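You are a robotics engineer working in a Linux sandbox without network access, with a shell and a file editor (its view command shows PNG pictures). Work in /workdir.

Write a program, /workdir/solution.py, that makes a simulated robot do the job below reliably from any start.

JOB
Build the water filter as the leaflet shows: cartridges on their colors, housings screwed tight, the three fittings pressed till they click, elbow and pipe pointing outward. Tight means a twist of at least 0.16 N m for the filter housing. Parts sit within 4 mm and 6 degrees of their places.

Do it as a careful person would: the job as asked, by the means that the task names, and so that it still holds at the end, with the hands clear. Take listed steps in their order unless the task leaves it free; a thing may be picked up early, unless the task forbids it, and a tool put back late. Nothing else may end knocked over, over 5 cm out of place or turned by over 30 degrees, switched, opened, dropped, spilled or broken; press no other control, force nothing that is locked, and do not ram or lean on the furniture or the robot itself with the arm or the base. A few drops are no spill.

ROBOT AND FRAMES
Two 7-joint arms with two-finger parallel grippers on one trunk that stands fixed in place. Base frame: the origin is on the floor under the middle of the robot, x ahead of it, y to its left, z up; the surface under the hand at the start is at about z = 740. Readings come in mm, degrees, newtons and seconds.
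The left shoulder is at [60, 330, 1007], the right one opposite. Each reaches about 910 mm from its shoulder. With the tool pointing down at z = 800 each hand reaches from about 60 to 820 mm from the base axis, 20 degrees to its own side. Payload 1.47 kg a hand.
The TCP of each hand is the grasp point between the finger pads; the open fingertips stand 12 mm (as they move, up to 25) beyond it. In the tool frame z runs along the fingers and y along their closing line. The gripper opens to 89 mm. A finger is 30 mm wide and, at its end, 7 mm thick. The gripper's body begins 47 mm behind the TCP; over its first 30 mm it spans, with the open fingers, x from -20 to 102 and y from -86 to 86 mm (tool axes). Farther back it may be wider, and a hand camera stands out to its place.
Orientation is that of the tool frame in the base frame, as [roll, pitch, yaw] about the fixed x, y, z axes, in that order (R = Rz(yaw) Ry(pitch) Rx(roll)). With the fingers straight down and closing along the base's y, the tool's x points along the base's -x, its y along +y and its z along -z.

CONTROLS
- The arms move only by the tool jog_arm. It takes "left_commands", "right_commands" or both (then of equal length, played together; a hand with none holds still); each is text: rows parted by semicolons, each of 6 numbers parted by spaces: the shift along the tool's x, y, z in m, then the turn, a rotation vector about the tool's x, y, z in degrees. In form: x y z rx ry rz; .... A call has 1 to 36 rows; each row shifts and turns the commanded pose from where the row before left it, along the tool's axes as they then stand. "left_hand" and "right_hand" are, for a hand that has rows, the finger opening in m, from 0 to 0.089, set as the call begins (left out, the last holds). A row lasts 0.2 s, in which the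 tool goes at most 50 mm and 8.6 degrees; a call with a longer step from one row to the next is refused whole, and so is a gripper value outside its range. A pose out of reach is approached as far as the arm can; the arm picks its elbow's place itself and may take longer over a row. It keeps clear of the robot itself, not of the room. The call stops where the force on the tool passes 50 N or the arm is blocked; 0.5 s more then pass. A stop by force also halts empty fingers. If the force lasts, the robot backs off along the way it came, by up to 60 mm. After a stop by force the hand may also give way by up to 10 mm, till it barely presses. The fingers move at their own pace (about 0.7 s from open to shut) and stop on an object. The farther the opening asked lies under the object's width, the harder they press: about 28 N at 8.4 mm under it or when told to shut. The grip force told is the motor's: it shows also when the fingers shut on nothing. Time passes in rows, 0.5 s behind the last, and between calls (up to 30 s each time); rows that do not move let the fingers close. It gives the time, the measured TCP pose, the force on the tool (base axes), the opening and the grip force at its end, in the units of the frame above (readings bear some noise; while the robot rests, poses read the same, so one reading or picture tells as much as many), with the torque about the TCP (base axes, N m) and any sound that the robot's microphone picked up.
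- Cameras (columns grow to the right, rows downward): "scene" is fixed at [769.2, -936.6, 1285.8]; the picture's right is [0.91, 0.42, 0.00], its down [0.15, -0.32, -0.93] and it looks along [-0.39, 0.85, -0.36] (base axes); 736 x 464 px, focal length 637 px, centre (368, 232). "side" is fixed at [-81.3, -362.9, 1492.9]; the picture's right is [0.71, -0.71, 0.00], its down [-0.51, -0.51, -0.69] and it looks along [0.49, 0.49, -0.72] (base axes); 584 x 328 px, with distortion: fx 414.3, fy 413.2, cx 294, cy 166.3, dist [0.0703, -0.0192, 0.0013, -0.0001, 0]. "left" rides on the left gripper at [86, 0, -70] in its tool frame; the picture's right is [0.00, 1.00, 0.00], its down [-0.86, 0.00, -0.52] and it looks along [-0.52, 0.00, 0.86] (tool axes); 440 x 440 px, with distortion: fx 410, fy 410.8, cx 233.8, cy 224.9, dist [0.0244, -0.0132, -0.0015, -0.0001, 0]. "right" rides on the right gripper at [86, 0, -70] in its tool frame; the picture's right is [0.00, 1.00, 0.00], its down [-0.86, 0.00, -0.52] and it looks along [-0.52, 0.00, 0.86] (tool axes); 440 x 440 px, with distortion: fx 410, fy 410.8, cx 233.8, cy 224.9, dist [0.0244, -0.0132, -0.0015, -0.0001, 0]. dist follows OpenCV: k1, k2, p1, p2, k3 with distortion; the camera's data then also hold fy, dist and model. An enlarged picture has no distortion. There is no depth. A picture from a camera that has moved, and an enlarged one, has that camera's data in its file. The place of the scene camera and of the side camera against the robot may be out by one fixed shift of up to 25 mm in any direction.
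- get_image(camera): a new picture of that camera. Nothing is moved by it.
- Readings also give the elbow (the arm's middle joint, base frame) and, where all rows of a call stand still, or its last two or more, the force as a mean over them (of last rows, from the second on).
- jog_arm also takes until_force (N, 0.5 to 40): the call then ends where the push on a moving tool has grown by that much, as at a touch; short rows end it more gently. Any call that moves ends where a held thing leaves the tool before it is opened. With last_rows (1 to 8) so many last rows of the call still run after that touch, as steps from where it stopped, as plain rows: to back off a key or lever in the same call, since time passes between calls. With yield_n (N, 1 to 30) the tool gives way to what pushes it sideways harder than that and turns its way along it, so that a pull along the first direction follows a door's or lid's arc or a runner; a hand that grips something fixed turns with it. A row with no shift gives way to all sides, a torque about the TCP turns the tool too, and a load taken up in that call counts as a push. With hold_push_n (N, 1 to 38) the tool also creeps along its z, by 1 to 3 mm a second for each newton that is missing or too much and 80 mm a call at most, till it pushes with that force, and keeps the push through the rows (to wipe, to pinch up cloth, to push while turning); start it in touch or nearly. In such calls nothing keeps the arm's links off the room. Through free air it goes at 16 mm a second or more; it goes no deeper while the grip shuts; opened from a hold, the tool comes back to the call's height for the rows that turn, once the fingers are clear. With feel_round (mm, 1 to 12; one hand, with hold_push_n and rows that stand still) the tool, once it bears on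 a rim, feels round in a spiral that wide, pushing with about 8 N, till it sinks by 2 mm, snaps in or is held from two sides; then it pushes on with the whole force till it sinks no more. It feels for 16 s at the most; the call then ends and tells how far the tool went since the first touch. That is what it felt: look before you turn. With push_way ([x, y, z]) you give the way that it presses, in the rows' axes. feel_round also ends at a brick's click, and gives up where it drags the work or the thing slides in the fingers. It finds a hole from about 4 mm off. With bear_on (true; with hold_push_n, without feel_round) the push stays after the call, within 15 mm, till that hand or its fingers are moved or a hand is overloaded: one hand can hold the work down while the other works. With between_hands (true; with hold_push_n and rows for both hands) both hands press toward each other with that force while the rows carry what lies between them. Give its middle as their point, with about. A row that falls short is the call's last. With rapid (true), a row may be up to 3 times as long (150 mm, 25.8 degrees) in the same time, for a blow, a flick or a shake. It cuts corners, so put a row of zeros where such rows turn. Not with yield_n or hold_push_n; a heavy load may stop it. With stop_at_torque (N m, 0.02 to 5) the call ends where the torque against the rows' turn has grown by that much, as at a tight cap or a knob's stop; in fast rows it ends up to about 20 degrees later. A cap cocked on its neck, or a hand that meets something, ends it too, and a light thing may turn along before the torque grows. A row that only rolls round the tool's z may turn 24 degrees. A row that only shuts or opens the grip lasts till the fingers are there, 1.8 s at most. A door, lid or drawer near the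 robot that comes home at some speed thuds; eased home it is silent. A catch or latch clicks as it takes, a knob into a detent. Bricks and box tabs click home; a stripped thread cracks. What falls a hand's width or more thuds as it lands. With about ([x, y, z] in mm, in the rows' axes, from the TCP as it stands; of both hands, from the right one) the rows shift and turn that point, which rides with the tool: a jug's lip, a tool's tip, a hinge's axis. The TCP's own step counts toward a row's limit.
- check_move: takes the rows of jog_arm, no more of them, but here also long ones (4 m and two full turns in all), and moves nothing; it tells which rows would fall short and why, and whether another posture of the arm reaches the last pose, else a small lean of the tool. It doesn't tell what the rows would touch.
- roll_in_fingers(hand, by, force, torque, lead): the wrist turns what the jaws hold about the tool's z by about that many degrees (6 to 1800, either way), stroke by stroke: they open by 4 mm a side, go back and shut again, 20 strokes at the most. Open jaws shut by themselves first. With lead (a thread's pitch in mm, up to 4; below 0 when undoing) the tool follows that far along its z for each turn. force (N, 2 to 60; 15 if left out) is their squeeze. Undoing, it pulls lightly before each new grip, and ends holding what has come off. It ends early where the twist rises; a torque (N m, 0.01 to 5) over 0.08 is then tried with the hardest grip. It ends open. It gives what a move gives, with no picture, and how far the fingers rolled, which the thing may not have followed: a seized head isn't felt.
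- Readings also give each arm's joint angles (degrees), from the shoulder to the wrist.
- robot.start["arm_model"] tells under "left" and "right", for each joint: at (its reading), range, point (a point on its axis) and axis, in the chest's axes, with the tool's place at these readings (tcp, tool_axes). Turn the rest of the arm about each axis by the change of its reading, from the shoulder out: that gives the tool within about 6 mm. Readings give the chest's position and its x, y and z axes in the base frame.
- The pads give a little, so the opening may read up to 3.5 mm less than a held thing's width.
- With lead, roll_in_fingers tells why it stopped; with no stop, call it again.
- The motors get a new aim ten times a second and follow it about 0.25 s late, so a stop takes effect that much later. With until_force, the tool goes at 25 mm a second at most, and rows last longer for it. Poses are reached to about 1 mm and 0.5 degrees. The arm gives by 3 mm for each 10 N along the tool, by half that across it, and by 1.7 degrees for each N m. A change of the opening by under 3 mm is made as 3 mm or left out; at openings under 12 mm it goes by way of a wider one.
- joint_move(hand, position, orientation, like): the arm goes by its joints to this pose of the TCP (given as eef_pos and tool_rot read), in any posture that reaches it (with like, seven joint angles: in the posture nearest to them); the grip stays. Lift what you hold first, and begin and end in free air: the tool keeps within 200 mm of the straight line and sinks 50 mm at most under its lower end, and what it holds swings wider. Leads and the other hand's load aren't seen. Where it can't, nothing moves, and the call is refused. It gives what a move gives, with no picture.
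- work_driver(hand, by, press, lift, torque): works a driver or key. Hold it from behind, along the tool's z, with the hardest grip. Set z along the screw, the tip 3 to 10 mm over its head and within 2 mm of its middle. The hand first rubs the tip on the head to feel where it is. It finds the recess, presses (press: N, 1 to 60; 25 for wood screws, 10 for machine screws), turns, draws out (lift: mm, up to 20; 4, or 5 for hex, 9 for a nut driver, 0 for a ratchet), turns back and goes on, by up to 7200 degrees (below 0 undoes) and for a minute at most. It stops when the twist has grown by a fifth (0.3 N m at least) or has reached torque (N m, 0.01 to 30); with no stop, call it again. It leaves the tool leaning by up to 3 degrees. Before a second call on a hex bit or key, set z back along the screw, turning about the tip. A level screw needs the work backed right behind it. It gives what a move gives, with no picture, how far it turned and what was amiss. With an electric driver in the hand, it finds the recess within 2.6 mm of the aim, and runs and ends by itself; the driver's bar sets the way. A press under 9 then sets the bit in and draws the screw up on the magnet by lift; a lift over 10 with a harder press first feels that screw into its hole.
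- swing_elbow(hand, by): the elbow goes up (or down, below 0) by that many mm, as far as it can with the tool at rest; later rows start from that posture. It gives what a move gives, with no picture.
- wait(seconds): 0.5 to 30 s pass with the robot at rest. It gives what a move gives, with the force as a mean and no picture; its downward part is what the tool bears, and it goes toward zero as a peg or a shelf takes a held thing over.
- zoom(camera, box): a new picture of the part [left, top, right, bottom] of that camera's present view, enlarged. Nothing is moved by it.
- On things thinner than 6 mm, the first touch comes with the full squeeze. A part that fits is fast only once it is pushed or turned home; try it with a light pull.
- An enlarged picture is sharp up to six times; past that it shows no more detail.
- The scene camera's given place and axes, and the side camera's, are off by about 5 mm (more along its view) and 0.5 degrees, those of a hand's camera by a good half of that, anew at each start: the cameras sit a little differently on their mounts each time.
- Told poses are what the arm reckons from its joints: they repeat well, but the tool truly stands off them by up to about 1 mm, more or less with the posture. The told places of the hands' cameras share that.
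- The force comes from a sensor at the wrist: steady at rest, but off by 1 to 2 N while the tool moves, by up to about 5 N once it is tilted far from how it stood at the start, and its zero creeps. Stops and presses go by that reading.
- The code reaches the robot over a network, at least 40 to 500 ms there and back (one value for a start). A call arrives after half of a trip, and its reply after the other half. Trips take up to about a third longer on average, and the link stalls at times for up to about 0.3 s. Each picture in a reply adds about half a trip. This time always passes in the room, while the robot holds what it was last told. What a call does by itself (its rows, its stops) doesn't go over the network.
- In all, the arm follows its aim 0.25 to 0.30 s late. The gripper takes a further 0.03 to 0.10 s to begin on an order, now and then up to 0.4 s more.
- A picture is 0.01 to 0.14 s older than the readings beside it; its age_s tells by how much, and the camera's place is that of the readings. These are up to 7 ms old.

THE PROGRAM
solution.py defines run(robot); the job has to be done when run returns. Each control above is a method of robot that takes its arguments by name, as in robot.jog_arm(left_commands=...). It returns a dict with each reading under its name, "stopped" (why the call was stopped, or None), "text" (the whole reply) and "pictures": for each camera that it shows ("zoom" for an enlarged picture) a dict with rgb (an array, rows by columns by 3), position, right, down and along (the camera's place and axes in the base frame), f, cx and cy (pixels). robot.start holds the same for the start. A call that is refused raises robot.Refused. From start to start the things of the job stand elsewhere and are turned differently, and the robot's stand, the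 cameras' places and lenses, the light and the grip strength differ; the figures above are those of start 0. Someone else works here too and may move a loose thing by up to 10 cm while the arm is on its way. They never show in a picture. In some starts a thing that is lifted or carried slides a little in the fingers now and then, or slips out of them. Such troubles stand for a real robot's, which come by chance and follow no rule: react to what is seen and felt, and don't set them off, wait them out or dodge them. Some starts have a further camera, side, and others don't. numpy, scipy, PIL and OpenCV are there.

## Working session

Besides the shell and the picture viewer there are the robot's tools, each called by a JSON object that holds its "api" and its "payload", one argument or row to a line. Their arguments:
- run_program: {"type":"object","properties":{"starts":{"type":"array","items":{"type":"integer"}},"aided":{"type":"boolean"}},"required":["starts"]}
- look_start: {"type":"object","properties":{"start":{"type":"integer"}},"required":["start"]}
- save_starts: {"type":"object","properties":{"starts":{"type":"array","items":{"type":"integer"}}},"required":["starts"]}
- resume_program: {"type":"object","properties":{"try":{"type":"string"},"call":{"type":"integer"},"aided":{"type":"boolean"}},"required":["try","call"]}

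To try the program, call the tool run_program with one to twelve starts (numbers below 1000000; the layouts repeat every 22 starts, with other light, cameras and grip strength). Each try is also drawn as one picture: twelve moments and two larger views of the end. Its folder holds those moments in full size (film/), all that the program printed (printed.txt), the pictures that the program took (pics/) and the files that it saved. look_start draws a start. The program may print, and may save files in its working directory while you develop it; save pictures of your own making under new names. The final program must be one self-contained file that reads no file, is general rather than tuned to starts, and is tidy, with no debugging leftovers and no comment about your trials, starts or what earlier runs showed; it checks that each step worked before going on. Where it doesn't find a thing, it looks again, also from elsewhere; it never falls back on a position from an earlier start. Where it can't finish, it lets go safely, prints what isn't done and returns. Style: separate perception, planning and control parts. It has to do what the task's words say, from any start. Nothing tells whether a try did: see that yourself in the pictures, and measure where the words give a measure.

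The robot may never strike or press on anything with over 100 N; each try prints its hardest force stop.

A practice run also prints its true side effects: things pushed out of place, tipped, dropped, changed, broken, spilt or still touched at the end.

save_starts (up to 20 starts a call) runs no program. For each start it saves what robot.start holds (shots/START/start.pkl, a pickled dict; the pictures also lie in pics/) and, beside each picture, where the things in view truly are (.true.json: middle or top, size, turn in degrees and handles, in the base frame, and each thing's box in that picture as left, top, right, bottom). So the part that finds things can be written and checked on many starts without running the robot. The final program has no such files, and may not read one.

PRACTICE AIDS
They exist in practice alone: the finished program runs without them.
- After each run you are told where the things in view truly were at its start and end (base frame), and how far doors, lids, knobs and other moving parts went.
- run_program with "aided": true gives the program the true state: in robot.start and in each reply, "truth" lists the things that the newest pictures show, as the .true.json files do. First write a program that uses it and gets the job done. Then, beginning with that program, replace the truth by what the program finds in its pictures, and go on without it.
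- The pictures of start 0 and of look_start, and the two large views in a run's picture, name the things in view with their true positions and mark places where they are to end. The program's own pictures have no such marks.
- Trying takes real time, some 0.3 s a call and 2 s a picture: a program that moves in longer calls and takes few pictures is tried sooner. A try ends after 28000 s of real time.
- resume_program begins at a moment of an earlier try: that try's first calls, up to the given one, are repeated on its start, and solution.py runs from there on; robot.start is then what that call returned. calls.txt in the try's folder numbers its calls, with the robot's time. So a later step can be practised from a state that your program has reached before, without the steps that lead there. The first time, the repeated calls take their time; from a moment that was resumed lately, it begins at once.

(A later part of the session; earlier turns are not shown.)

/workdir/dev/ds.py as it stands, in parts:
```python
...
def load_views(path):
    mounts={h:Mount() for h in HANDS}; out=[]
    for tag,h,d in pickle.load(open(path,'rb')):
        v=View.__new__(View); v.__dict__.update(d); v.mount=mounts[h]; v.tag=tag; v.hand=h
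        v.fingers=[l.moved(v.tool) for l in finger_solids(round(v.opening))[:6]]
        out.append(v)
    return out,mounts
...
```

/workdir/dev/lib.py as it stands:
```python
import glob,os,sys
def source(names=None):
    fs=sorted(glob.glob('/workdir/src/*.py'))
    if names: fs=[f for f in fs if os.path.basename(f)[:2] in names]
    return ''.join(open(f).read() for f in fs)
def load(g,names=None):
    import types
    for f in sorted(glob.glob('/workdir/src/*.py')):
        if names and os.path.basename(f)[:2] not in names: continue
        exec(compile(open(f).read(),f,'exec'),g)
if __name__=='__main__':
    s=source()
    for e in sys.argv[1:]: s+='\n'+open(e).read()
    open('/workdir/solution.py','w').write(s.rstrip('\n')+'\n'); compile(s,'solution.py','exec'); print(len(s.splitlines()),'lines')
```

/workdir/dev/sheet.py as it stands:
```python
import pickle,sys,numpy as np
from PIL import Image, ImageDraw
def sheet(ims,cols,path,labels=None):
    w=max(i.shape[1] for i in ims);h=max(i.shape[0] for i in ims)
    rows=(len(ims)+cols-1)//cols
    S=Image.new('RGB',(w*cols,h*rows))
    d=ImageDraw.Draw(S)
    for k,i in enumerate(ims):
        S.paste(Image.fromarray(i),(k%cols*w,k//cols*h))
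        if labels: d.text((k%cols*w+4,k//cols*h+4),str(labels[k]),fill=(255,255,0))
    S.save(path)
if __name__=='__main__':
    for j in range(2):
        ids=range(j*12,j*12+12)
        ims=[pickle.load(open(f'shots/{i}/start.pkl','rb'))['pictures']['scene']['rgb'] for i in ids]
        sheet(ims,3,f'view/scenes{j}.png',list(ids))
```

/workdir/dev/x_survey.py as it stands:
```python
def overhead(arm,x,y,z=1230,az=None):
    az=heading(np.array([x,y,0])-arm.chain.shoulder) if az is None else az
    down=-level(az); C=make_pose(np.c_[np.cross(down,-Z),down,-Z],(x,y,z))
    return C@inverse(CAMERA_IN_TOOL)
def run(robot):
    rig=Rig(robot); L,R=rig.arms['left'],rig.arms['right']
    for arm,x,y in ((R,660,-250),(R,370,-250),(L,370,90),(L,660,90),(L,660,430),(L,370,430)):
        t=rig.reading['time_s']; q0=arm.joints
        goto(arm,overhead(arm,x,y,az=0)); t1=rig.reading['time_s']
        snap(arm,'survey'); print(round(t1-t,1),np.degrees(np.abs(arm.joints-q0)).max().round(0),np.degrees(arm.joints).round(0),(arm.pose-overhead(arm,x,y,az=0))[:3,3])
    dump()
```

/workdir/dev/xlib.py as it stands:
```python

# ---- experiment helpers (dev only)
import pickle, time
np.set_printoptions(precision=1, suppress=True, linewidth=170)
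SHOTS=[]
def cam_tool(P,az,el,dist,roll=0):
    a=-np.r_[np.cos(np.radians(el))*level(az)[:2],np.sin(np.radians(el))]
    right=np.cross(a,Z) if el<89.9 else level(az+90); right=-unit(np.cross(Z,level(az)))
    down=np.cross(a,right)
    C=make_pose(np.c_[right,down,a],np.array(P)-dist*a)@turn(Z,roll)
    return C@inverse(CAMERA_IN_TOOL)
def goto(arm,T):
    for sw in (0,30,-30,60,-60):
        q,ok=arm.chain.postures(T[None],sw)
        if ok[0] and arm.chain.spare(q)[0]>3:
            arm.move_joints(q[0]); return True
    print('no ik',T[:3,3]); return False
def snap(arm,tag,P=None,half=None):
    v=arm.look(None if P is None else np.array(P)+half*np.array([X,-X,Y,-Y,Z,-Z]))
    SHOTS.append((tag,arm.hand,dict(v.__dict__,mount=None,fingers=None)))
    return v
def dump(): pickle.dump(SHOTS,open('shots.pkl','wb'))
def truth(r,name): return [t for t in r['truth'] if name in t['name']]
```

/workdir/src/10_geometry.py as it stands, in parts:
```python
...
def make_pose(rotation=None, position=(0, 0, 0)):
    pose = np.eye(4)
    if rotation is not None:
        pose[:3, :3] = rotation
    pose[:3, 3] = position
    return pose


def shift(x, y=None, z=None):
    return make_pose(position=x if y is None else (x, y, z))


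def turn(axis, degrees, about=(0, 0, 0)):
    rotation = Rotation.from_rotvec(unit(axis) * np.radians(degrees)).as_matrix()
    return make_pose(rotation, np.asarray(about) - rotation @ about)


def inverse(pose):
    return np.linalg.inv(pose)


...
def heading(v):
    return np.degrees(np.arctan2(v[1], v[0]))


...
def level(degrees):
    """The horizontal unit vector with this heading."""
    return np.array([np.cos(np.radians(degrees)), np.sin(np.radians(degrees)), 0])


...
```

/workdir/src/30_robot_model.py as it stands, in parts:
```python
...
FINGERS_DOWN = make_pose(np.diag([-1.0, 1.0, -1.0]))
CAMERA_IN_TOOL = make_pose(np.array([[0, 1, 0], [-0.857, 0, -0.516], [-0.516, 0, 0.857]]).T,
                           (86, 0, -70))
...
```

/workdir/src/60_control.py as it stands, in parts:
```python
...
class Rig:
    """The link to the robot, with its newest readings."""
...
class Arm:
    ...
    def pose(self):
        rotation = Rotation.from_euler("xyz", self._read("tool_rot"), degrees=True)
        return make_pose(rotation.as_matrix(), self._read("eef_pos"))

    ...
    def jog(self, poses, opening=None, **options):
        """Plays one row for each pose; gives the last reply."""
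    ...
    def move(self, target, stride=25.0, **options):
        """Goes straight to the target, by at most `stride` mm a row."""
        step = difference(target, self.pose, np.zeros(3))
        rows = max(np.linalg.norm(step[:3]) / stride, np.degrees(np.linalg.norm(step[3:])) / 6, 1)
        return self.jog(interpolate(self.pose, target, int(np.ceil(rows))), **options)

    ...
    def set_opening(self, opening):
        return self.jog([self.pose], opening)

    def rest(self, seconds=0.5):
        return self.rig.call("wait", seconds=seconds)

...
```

{"api": "run_program", "payload": {
  "starts": [22,23,24,25]
}}

```text
start 22: the program ran to its end; ended at 22 s after 12 calls; force stops 0; side effects: none; picture: runs/008_start22/film.png
truly, at the start (base frame, mm): water filter base middle [402.0, 130.0, 774.0], turned -90.0 degrees; riser tube middle [540.0, -76.0, 786.0], turned -90.0 degrees; white sediment cartridge middle [534.0, 192.0, 792.0], turned -168.0 degrees; riser tube middle [470.0, -76.0, 786.0], turned -90.0 degrees; black carbon cartridge middle [579.0, 126.0, 792.0], turned -176.0 degrees; riser tube middle [400.0, -75.0, 786.0], turned -90.0 degrees; orange mineral cartridge middle [508.0, 71.0, 792.0], turned -15.0 degrees; filter housing middle [553.0, 500.0, 780.0], turned -16.0 degrees; filter housing middle [388.0, 539.0, 780.0], turned -17.0 degrees; filter housing middle [306.0, -171.0, 780.0], turned -173.0 degrees; inlet elbow middle [476.0, 349.0, 762.0], turned 100.0 degrees; red flow knob middle [276.0, 58.0, 764.0], turned -122.0 degrees; outlet pipe middle [597.0, 30.0, 760.0], turned 148.0 degrees; green kit board middle [432.0, 130.0, 757.0], turned -90.0 degrees; water filter leaflet middle [750.0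, 61.0, 873.0], turned -88.0 degrees
truly, at the end (base frame, mm): water filter base middle [402.0, 130.0, 774.0], turned -90.0 degrees; riser tube middle [540.0, -76.0, 786.0], turned -90.0 degrees; white sediment cartridge middle [534.0, 192.0, 792.0], turned -168.0 degrees; riser tube middle [470.0, -76.0, 786.0], turned -90.0 degrees; black carbon cartridge middle [579.0, 126.0, 792.0], turned -176.0 degrees; riser tube middle [400.0, -75.0, 786.0], turned -90.0 degrees; orange mineral cartridge middle [508.0, 71.0, 792.0], turned -15.0 degrees; filter housing middle [553.0, 500.0, 780.0], turned -16.0 degrees; filter housing middle [388.0, 539.0, 780.0], turned -17.0 degrees; filter housing middle [306.0, -171.0, 780.0], turned -173.0 degrees; inlet elbow middle [476.0, 349.0, 762.0], turned 100.0 degrees; red flow knob middle [276.0, 58.0, 764.0], turned -122.0 degrees; outlet pipe middle [597.0, 30.0, 760.0], turned 148.0 degrees
4.0 155.0 [ 15.  -5.  -5. 109.  -8.  46.  14.] [0.4 0.1 0.3]
2.6 57.0 [ 25. -62.   1. 146. -13.  68.  27.] [0.1 0.4 0.5]
5.7 215.0 [ 52. -38.   3. 133. -25.  68.  60.] [ 0.2  0.4 -0.2]
3.3 43.0 [ 29.   5.  -1.  96. -17.  52.  34.] [-1.1 -0.9  0.6]
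3.4 50.0 [ -9.  -4.  -2. 108.   8.  46. -16.] [ 0.3 -0.5 -0.4]
2.7 56.0 [-30. -60.  -1. 146.  15.  68. -33.] [-0.  -1.1  0. ]

start 23: the program ran to its end; ended at 22 s after 12 calls; force stops 0; side effects: none; picture: runs/008_start23/film.png
truly, at the start (base frame, mm): water filter base middle [376.0, 70.0, 774.0], turned 62.0 degrees; riser tube middle [536.0, -140.0, 786.0], turned -91.0 degrees; white sediment cartridge middle [590.0, 376.0, 792.0], turned -160.0 degrees; riser tube middle [467.0, -138.0, 786.0], turned -91.0 degrees; black carbon cartridge middle [548.0, 174.0, 792.0], turned 95.0 degrees; riser tube middle [397.0, -137.0, 786.0], turned -91.0 degrees; orange mineral cartridge middle [584.0, 435.0, 792.0], turned -178.0 degrees; filter housing middle [392.0, 323.0, 780.0], turned 74.0 degrees; filter housing middle [375.0, 459.0, 780.0], turned 163.0 degrees; filter housing middle [549.0, -291.0, 780.0], turned -170.0 degrees; inlet elbow middle [561.0, 260.0, 762.0], turned -150.0 degrees; red flow knob middle [536.0, -60.0, 764.0], turned 83.0 degrees; outlet pipe middle [484.0, -208.0, 761.0], turned 121.0 degrees; green kit board middle [431.0, 67.0, 757.0], turned -91.0 degrees; water filter leaflet middle [775.0, 45.0, 873.0], turned -84.0 degrees
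truly, at the end (base frame, mm): water filter base middle [376.0, 70.0, 774.0], turned 62.0 degrees; riser tube middle [536.0, -140.0, 786.0], turned -91.0 degrees; white sediment cartridge middle [590.0, 376.0, 792.0], turned -160.0 degrees; riser tube middle [467.0, -138.0, 786.0], turned -91.0 degrees; black carbon cartridge middle [548.0, 174.0, 792.0], turned 95.0 degrees; riser tube middle [397.0, -137.0, 786.0], turned -91.0 degrees; orange mineral cartridge middle [584.0, 435.0, 792.0], turned -178.0 degrees; filter housing middle [392.0, 323.0, 780.0], turned 74.0 degrees; filter housing middle [375.0, 459.0, 780.0], turned 163.0 degrees; filter housing middle [549.0, -291.0, 780.0], turned -170.0 degrees; inlet elbow middle [561.0, 260.0, 762.0], turned -150.0 degrees; red flow knob middle [536.0, -60.0, 764.0], turned 83.0 degrees; outlet pipe middle [484.0, -208.0, 761.0], turned 121.0 degrees
3.9 153.0 [ 17.  -5.  -7. 109.  -8.  46.  14.] [-0.2  0.4 -0.9]
2.9 57.0 [ 25. -62.   1. 146. -13.  68.  27.] [-0.1  0.2  0.1]
5.8 212.0 [ 52. -38.   3. 133. -25.  68.  61.] [-0.3  0.1 -0.3]
2.7 44.0 [ 30.   5.  -3.  96. -17.  52.  34.] [1.  0.5 0.4]
2.7 51.0 [ -9.  -5.  -3. 108.   8.  46. -16.] [-0.8  0.2 -0.2]
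2.8 56.0 [-30. -60.  -1. 146.  15.  68. -33.] [-0.4 -0.4 -0.7]

start 24: the program ran to its end; ended at 17 s after 12 calls; force stops 0; side effects: none; picture: runs/008_start24/film.png
truly, at the start (base frame, mm): water filter base middle [455.0, 5.0, 774.0], turned -90.0 degrees; riser tube middle [595.0, -200.0, 786.0], turned -90.0 degrees; white sediment cartridge middle [597.0, -70.0, 792.0], turned 10.0 degrees; riser tube middle [525.0, -200.0, 786.0], turned -90.0 degrees; black carbon cartridge middle [329.0, 113.0, 792.0], turned -34.0 degrees; riser tube middle [455.0, -200.0, 786.0], turned -90.0 degrees; orange mineral cartridge middle [331.0, -11.0, 792.0], turned -19.0 degrees; filter housing middle [607.0, 316.0, 780.0], turned 7.0 degrees; filter housing middle [621.0, 63.0, 780.0], turned 173.0 degrees; filter housing middle [494.0, -398.0, 780.0], turned 134.0 degrees; inlet elbow middle [303.0, 231.0, 750.0], turned -123.0 degrees; red flow knob middle [303.0, -79.0, 752.0], turned -133.0 degrees; outlet pipe middle [639.0, -255.0, 757.0], turned -77.0 degrees; green kit board middle [485.0, 5.0, 757.0], turned -90.0 degrees; water filter leaflet middle [811.0, 61.0, 873.0], turned -96.0 degrees
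truly, at the end (base frame, mm): water filter base middle [455.0, 5.0, 774.0], turned -90.0 degrees; riser tube middle [595.0, -200.0, 786.0], turned -90.0 degrees; white sediment cartridge middle [597.0, -70.0, 792.0], turned 10.0 degrees; riser tube middle [525.0, -200.0, 786.0], turned -90.0 degrees; black carbon cartridge middle [329.0, 113.0, 792.0], turned -34.0 degrees; riser tube middle [455.0, -200.0, 786.0], turned -90.0 degrees; orange mineral cartridge middle [331.0, -11.0, 792.0], turned -19.0 degrees; filter housing middle [607.0, 316.0, 780.0], turned 7.0 degrees; filter housing middle [621.0, 63.0, 780.0], turned 173.0 degrees; filter housing middle [494.0, -398.0, 780.0], turned 134.0 degrees; inlet elbow middle [303.0, 231.0, 750.0], turned -123.0 degrees; red flow knob middle [303.0, -79.0, 752.0], turned -133.0 degrees; outlet pipe middle [639.0, -255.0, 757.0], turned -77.0 degrees
4.2 173.0 [ 12.  -5.  -2. 109.  -7.  46.  13.] [-0.1  0.1 -1. ]
2.0 57.0 [ 25. -62.   1. 146. -13.  68.  27.] [-0.  -0.3  0.4]
5.0 209.0 [ 52. -38.   3. 133. -25.  69.  61.] [-0.3 -0.3  0.1]
1.9 43.0 [ 29.   5.  -2.  96. -17.  52.  34.] [ 0.4  0.2 -0.2]
1.9 50.0 [-10.  -4.  -2. 108.   8.  47. -16.] [-0.8  0.3 -0.4]
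2.0 56.0 [-30. -60.  -1. 146.  16.  68. -33.] [-0.9 -0.2 -0.6]

start 25: the program ran to its end; ended at 21 s after 12 calls; force stops 0; side effects: none; picture: runs/008_start25/film.png
truly, at the start (base frame, mm): water filter base middle [535.0, 30.0, 774.0], turned -105.0 degrees; riser tube middle [689.0, -152.0, 786.0], turned -90.0 degrees; white sediment cartridge middle [559.0, 322.0, 792.0], turned 144.0 degrees; riser tube middle [619.0, -152.0, 786.0], turned -90.0 degrees; black carbon cartridge middle [461.0, 397.0, 792.0], turned 120.0 degrees; riser tube middle [549.0, -152.0, 786.0], turned -90.0 degrees; orange mineral cartridge middle [660.0, 453.0, 792.0], turned -55.0 degrees; filter housing middle [640.0, 333.0, 780.0], turned 84.0 degrees; filter housing middle [440.0, 285.0, 780.0], turned -105.0 degrees; filter housing middle [716.0, -3.0, 780.0], turned 9.0 degrees; inlet elbow middle [719.0, 373.0, 762.0], turned 51.0 degrees; red flow knob middle [633.0, -189.0, 764.0], turned -163.0 degrees; outlet pipe middle [566.0, -270.0, 761.0], turned -24.0 degrees; green kit board middle [579.0, 53.0, 757.0], turned -90.0 degrees
truly, at the end (base frame, mm): water filter base middle [535.0, 30.0, 774.0], turned -105.0 degrees; riser tube middle [689.0, -152.0, 786.0], turned -90.0 degrees; white sediment cartridge middle [559.0, 322.0, 792.0], turned 144.0 degrees; riser tube middle [619.0, -152.0, 786.0], turned -90.0 degrees; black carbon cartridge middle [461.0, 397.0, 792.0], turned 120.0 degrees; riser tube middle [549.0, -152.0, 786.0], turned -90.0 degrees; orange mineral cartridge middle [660.0, 453.0, 792.0], turned -55.0 degrees; filter housing middle [640.0, 333.0, 780.0], turned 84.0 degrees; filter housing middle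 [440.0, 285.0, 780.0], turned -105.0 degrees; filter housing middle [716.0, -3.0, 780.0], turned 9.0 degrees; inlet elbow middle [719.0, 373.0, 762.0], turned 51.0 degrees; red flow knob middle [633.0, -189.0, 764.0], turned -163.0 degrees; outlet pipe middle [566.0, -270.0, 761.0], turned -24.0 degrees
3.9 154.0 [ 13.  -5.  -4. 109.  -7.  46.  13.] [-0.1 -0.3 -0.4]
2.7 57.0 [ 25. -62.   1. 146. -13.  68.  27.] [-0.1 -0.2  0.1]
5.6 209.0 [ 53. -38.   2. 133. -26.  68.  61.] [ 0.1 -0.1 -0.1]
2.3 44.0 [ 29.   5.  -2.  96. -17.  53.  34.] [ 0.4 -0.3 -0.2]
3.3 50.0 [ -9.  -4.  -3. 108.   8.  46. -16.] [ 0.1  0.  -0.2]
2.8 55.0 [-30. -60.  -1. 145.  15.  68. -33.] [-0.  -0.8 -0.1]
```

```bash
cd /workdir; ls runs; ls -la --time-style=full-iso runs/*start22 runs/*start23 runs/*start25| grep -E "calls|shots|solution"
```

```text
003_start0
004_start0
005_start0
006_start7
007_start7
008_start22
008_start23
008_start24
008_start25
-rw-r--r--  1 agent agent     233 1970-01-01 00:00:00.000000000 +0000 calls.txt
-rw-r--r--  1 agent agent 3488771 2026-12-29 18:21:45.668746755 +0000 shots.pkl
-rw-r--r--  1 agent agent   37156 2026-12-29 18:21:29.864443337 +0000 solution.py
-rw-r--r--  1 agent agent     233 1970-01-01 00:00:00.000000000 +0000 calls.txt
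-rw-r--r--  1 agent agent 3488771 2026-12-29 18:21:45.334895585 +0000 shots.pkl
-rw-r--r--  1 agent agent   37156 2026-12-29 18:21:29.079023434 +0000 solution.py
-rw-r--r--  1 agent agent     233 1970-01-01 00:00:00.000000000 +0000 calls.txt
-rw-r--r--  1 agent agent 3488771 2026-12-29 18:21:44.886241511 +0000 shots.pkl
-rw-r--r--  1 agent agent   37156 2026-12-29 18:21:28.928821753 +0000 solution.py
```

```bash
cd /workdir
cat > dev/t.py <<'E'
exec(open('/workdir/dev/ds.py').read())
ims=[]
for s in (22,24):
    vs,_=load_views(f'runs/008_start{s}/shots.pkl')
    ims+=[vs[k].rgb for k in (4,3,0,5,2,1)]
sheet(ims,3,'view/a.png')
E
python3 dev/t.py
```

```text
(no output)
```

View /workdir/view/a.png

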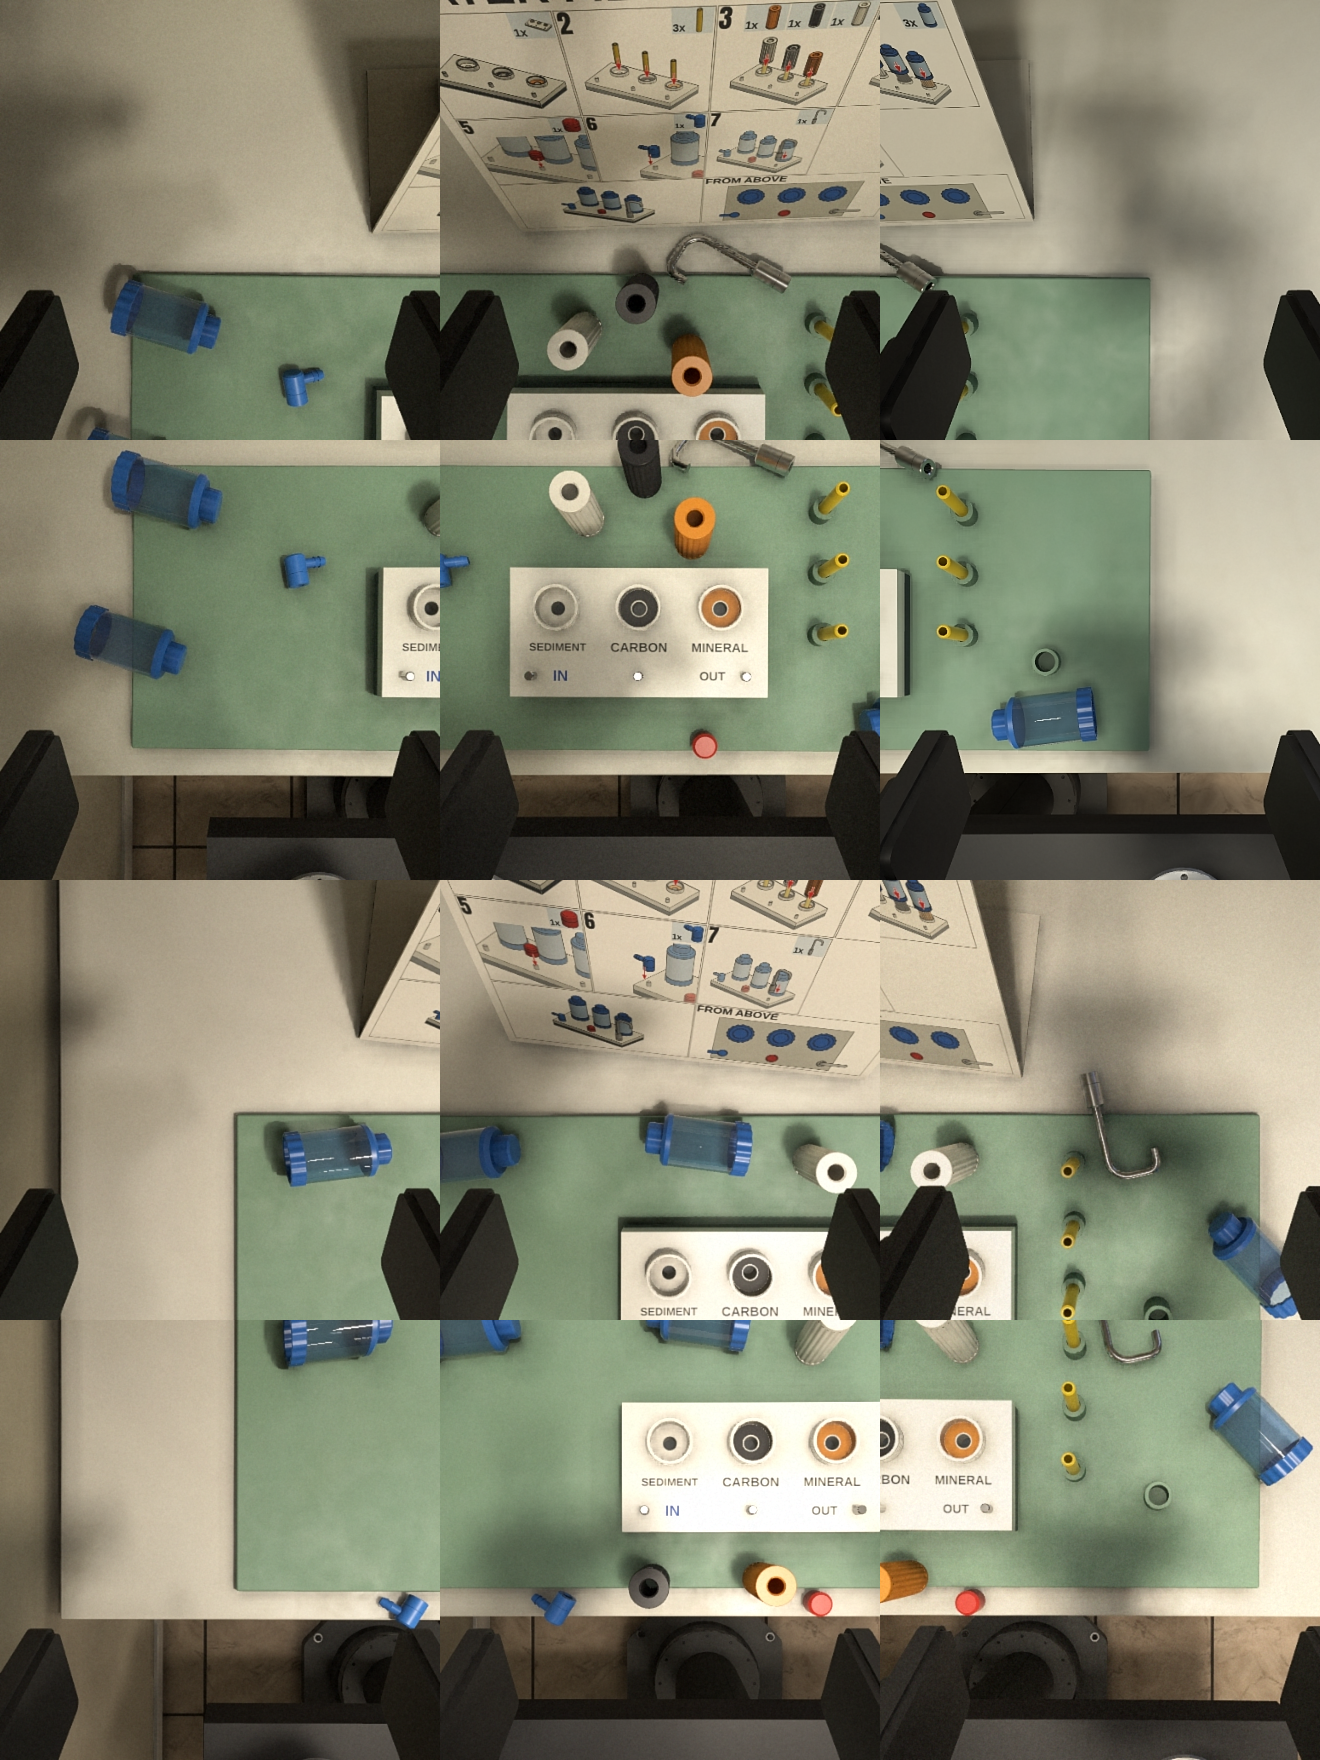

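```bash
cd /workdir; cat > dev/x_survey.py <<'E'
def overhead(arm,x,y,z=1230,az=0):
    down=-level(az); C=make_pose(np.c_[np.cross(down,-Z),down,-Z],(x,y,z))
    return C@inverse(CAMERA_IN_TOOL)
def run(robot):
    rig=Rig(robot); L,R=rig.arms['left'],rig.arms['right']
    B=np.array(truth(robot.start,'base')[0]['centre'])
    park={L:shift(300,480,1100)@turn(Z,200)@FINGERS_DOWN,R:shift(300,-480,1100)@turn(Z,160)@FINGERS_DOWN}
    goto(L,overhead(L,340,430)); snap(L,'survey')
    for arm,spots in ((R,((620,-260),(620,-30),(340,-30),(340,-260))),(L,((620,430),(620,200),(340,200)))):
        for x,y in spots:
            goto(arm,overhead(arm,x,y)); snap(arm,'survey')
        az=heading(B-arm.chain.shoulder)
        P=B.copy(); P[2]=940
        if np.hypot(*(P-arm.chain.shoulder)[:2])<660 and goto(arm,shift(P)@turn(Z,180+az-135)@FINGERS_DOWN):
            for k in range(4):
                if k: arm.jog([arm.pose@turn(Z,-18*j) for j in range(1,6)])
                arm.rest(); snap(arm,'turn')
            for o in (60,30): arm.set_opening(o); arm.rest(); snap(arm,'fingers')
            arm.set_opening(89); arm.move(shift(0,0,120)@arm.pose)
        goto(arm,park[arm])
    dump()
E
python3 dev/lib.py dev/xlib.py dev/x_survey.py
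```

```text
847 lines
```

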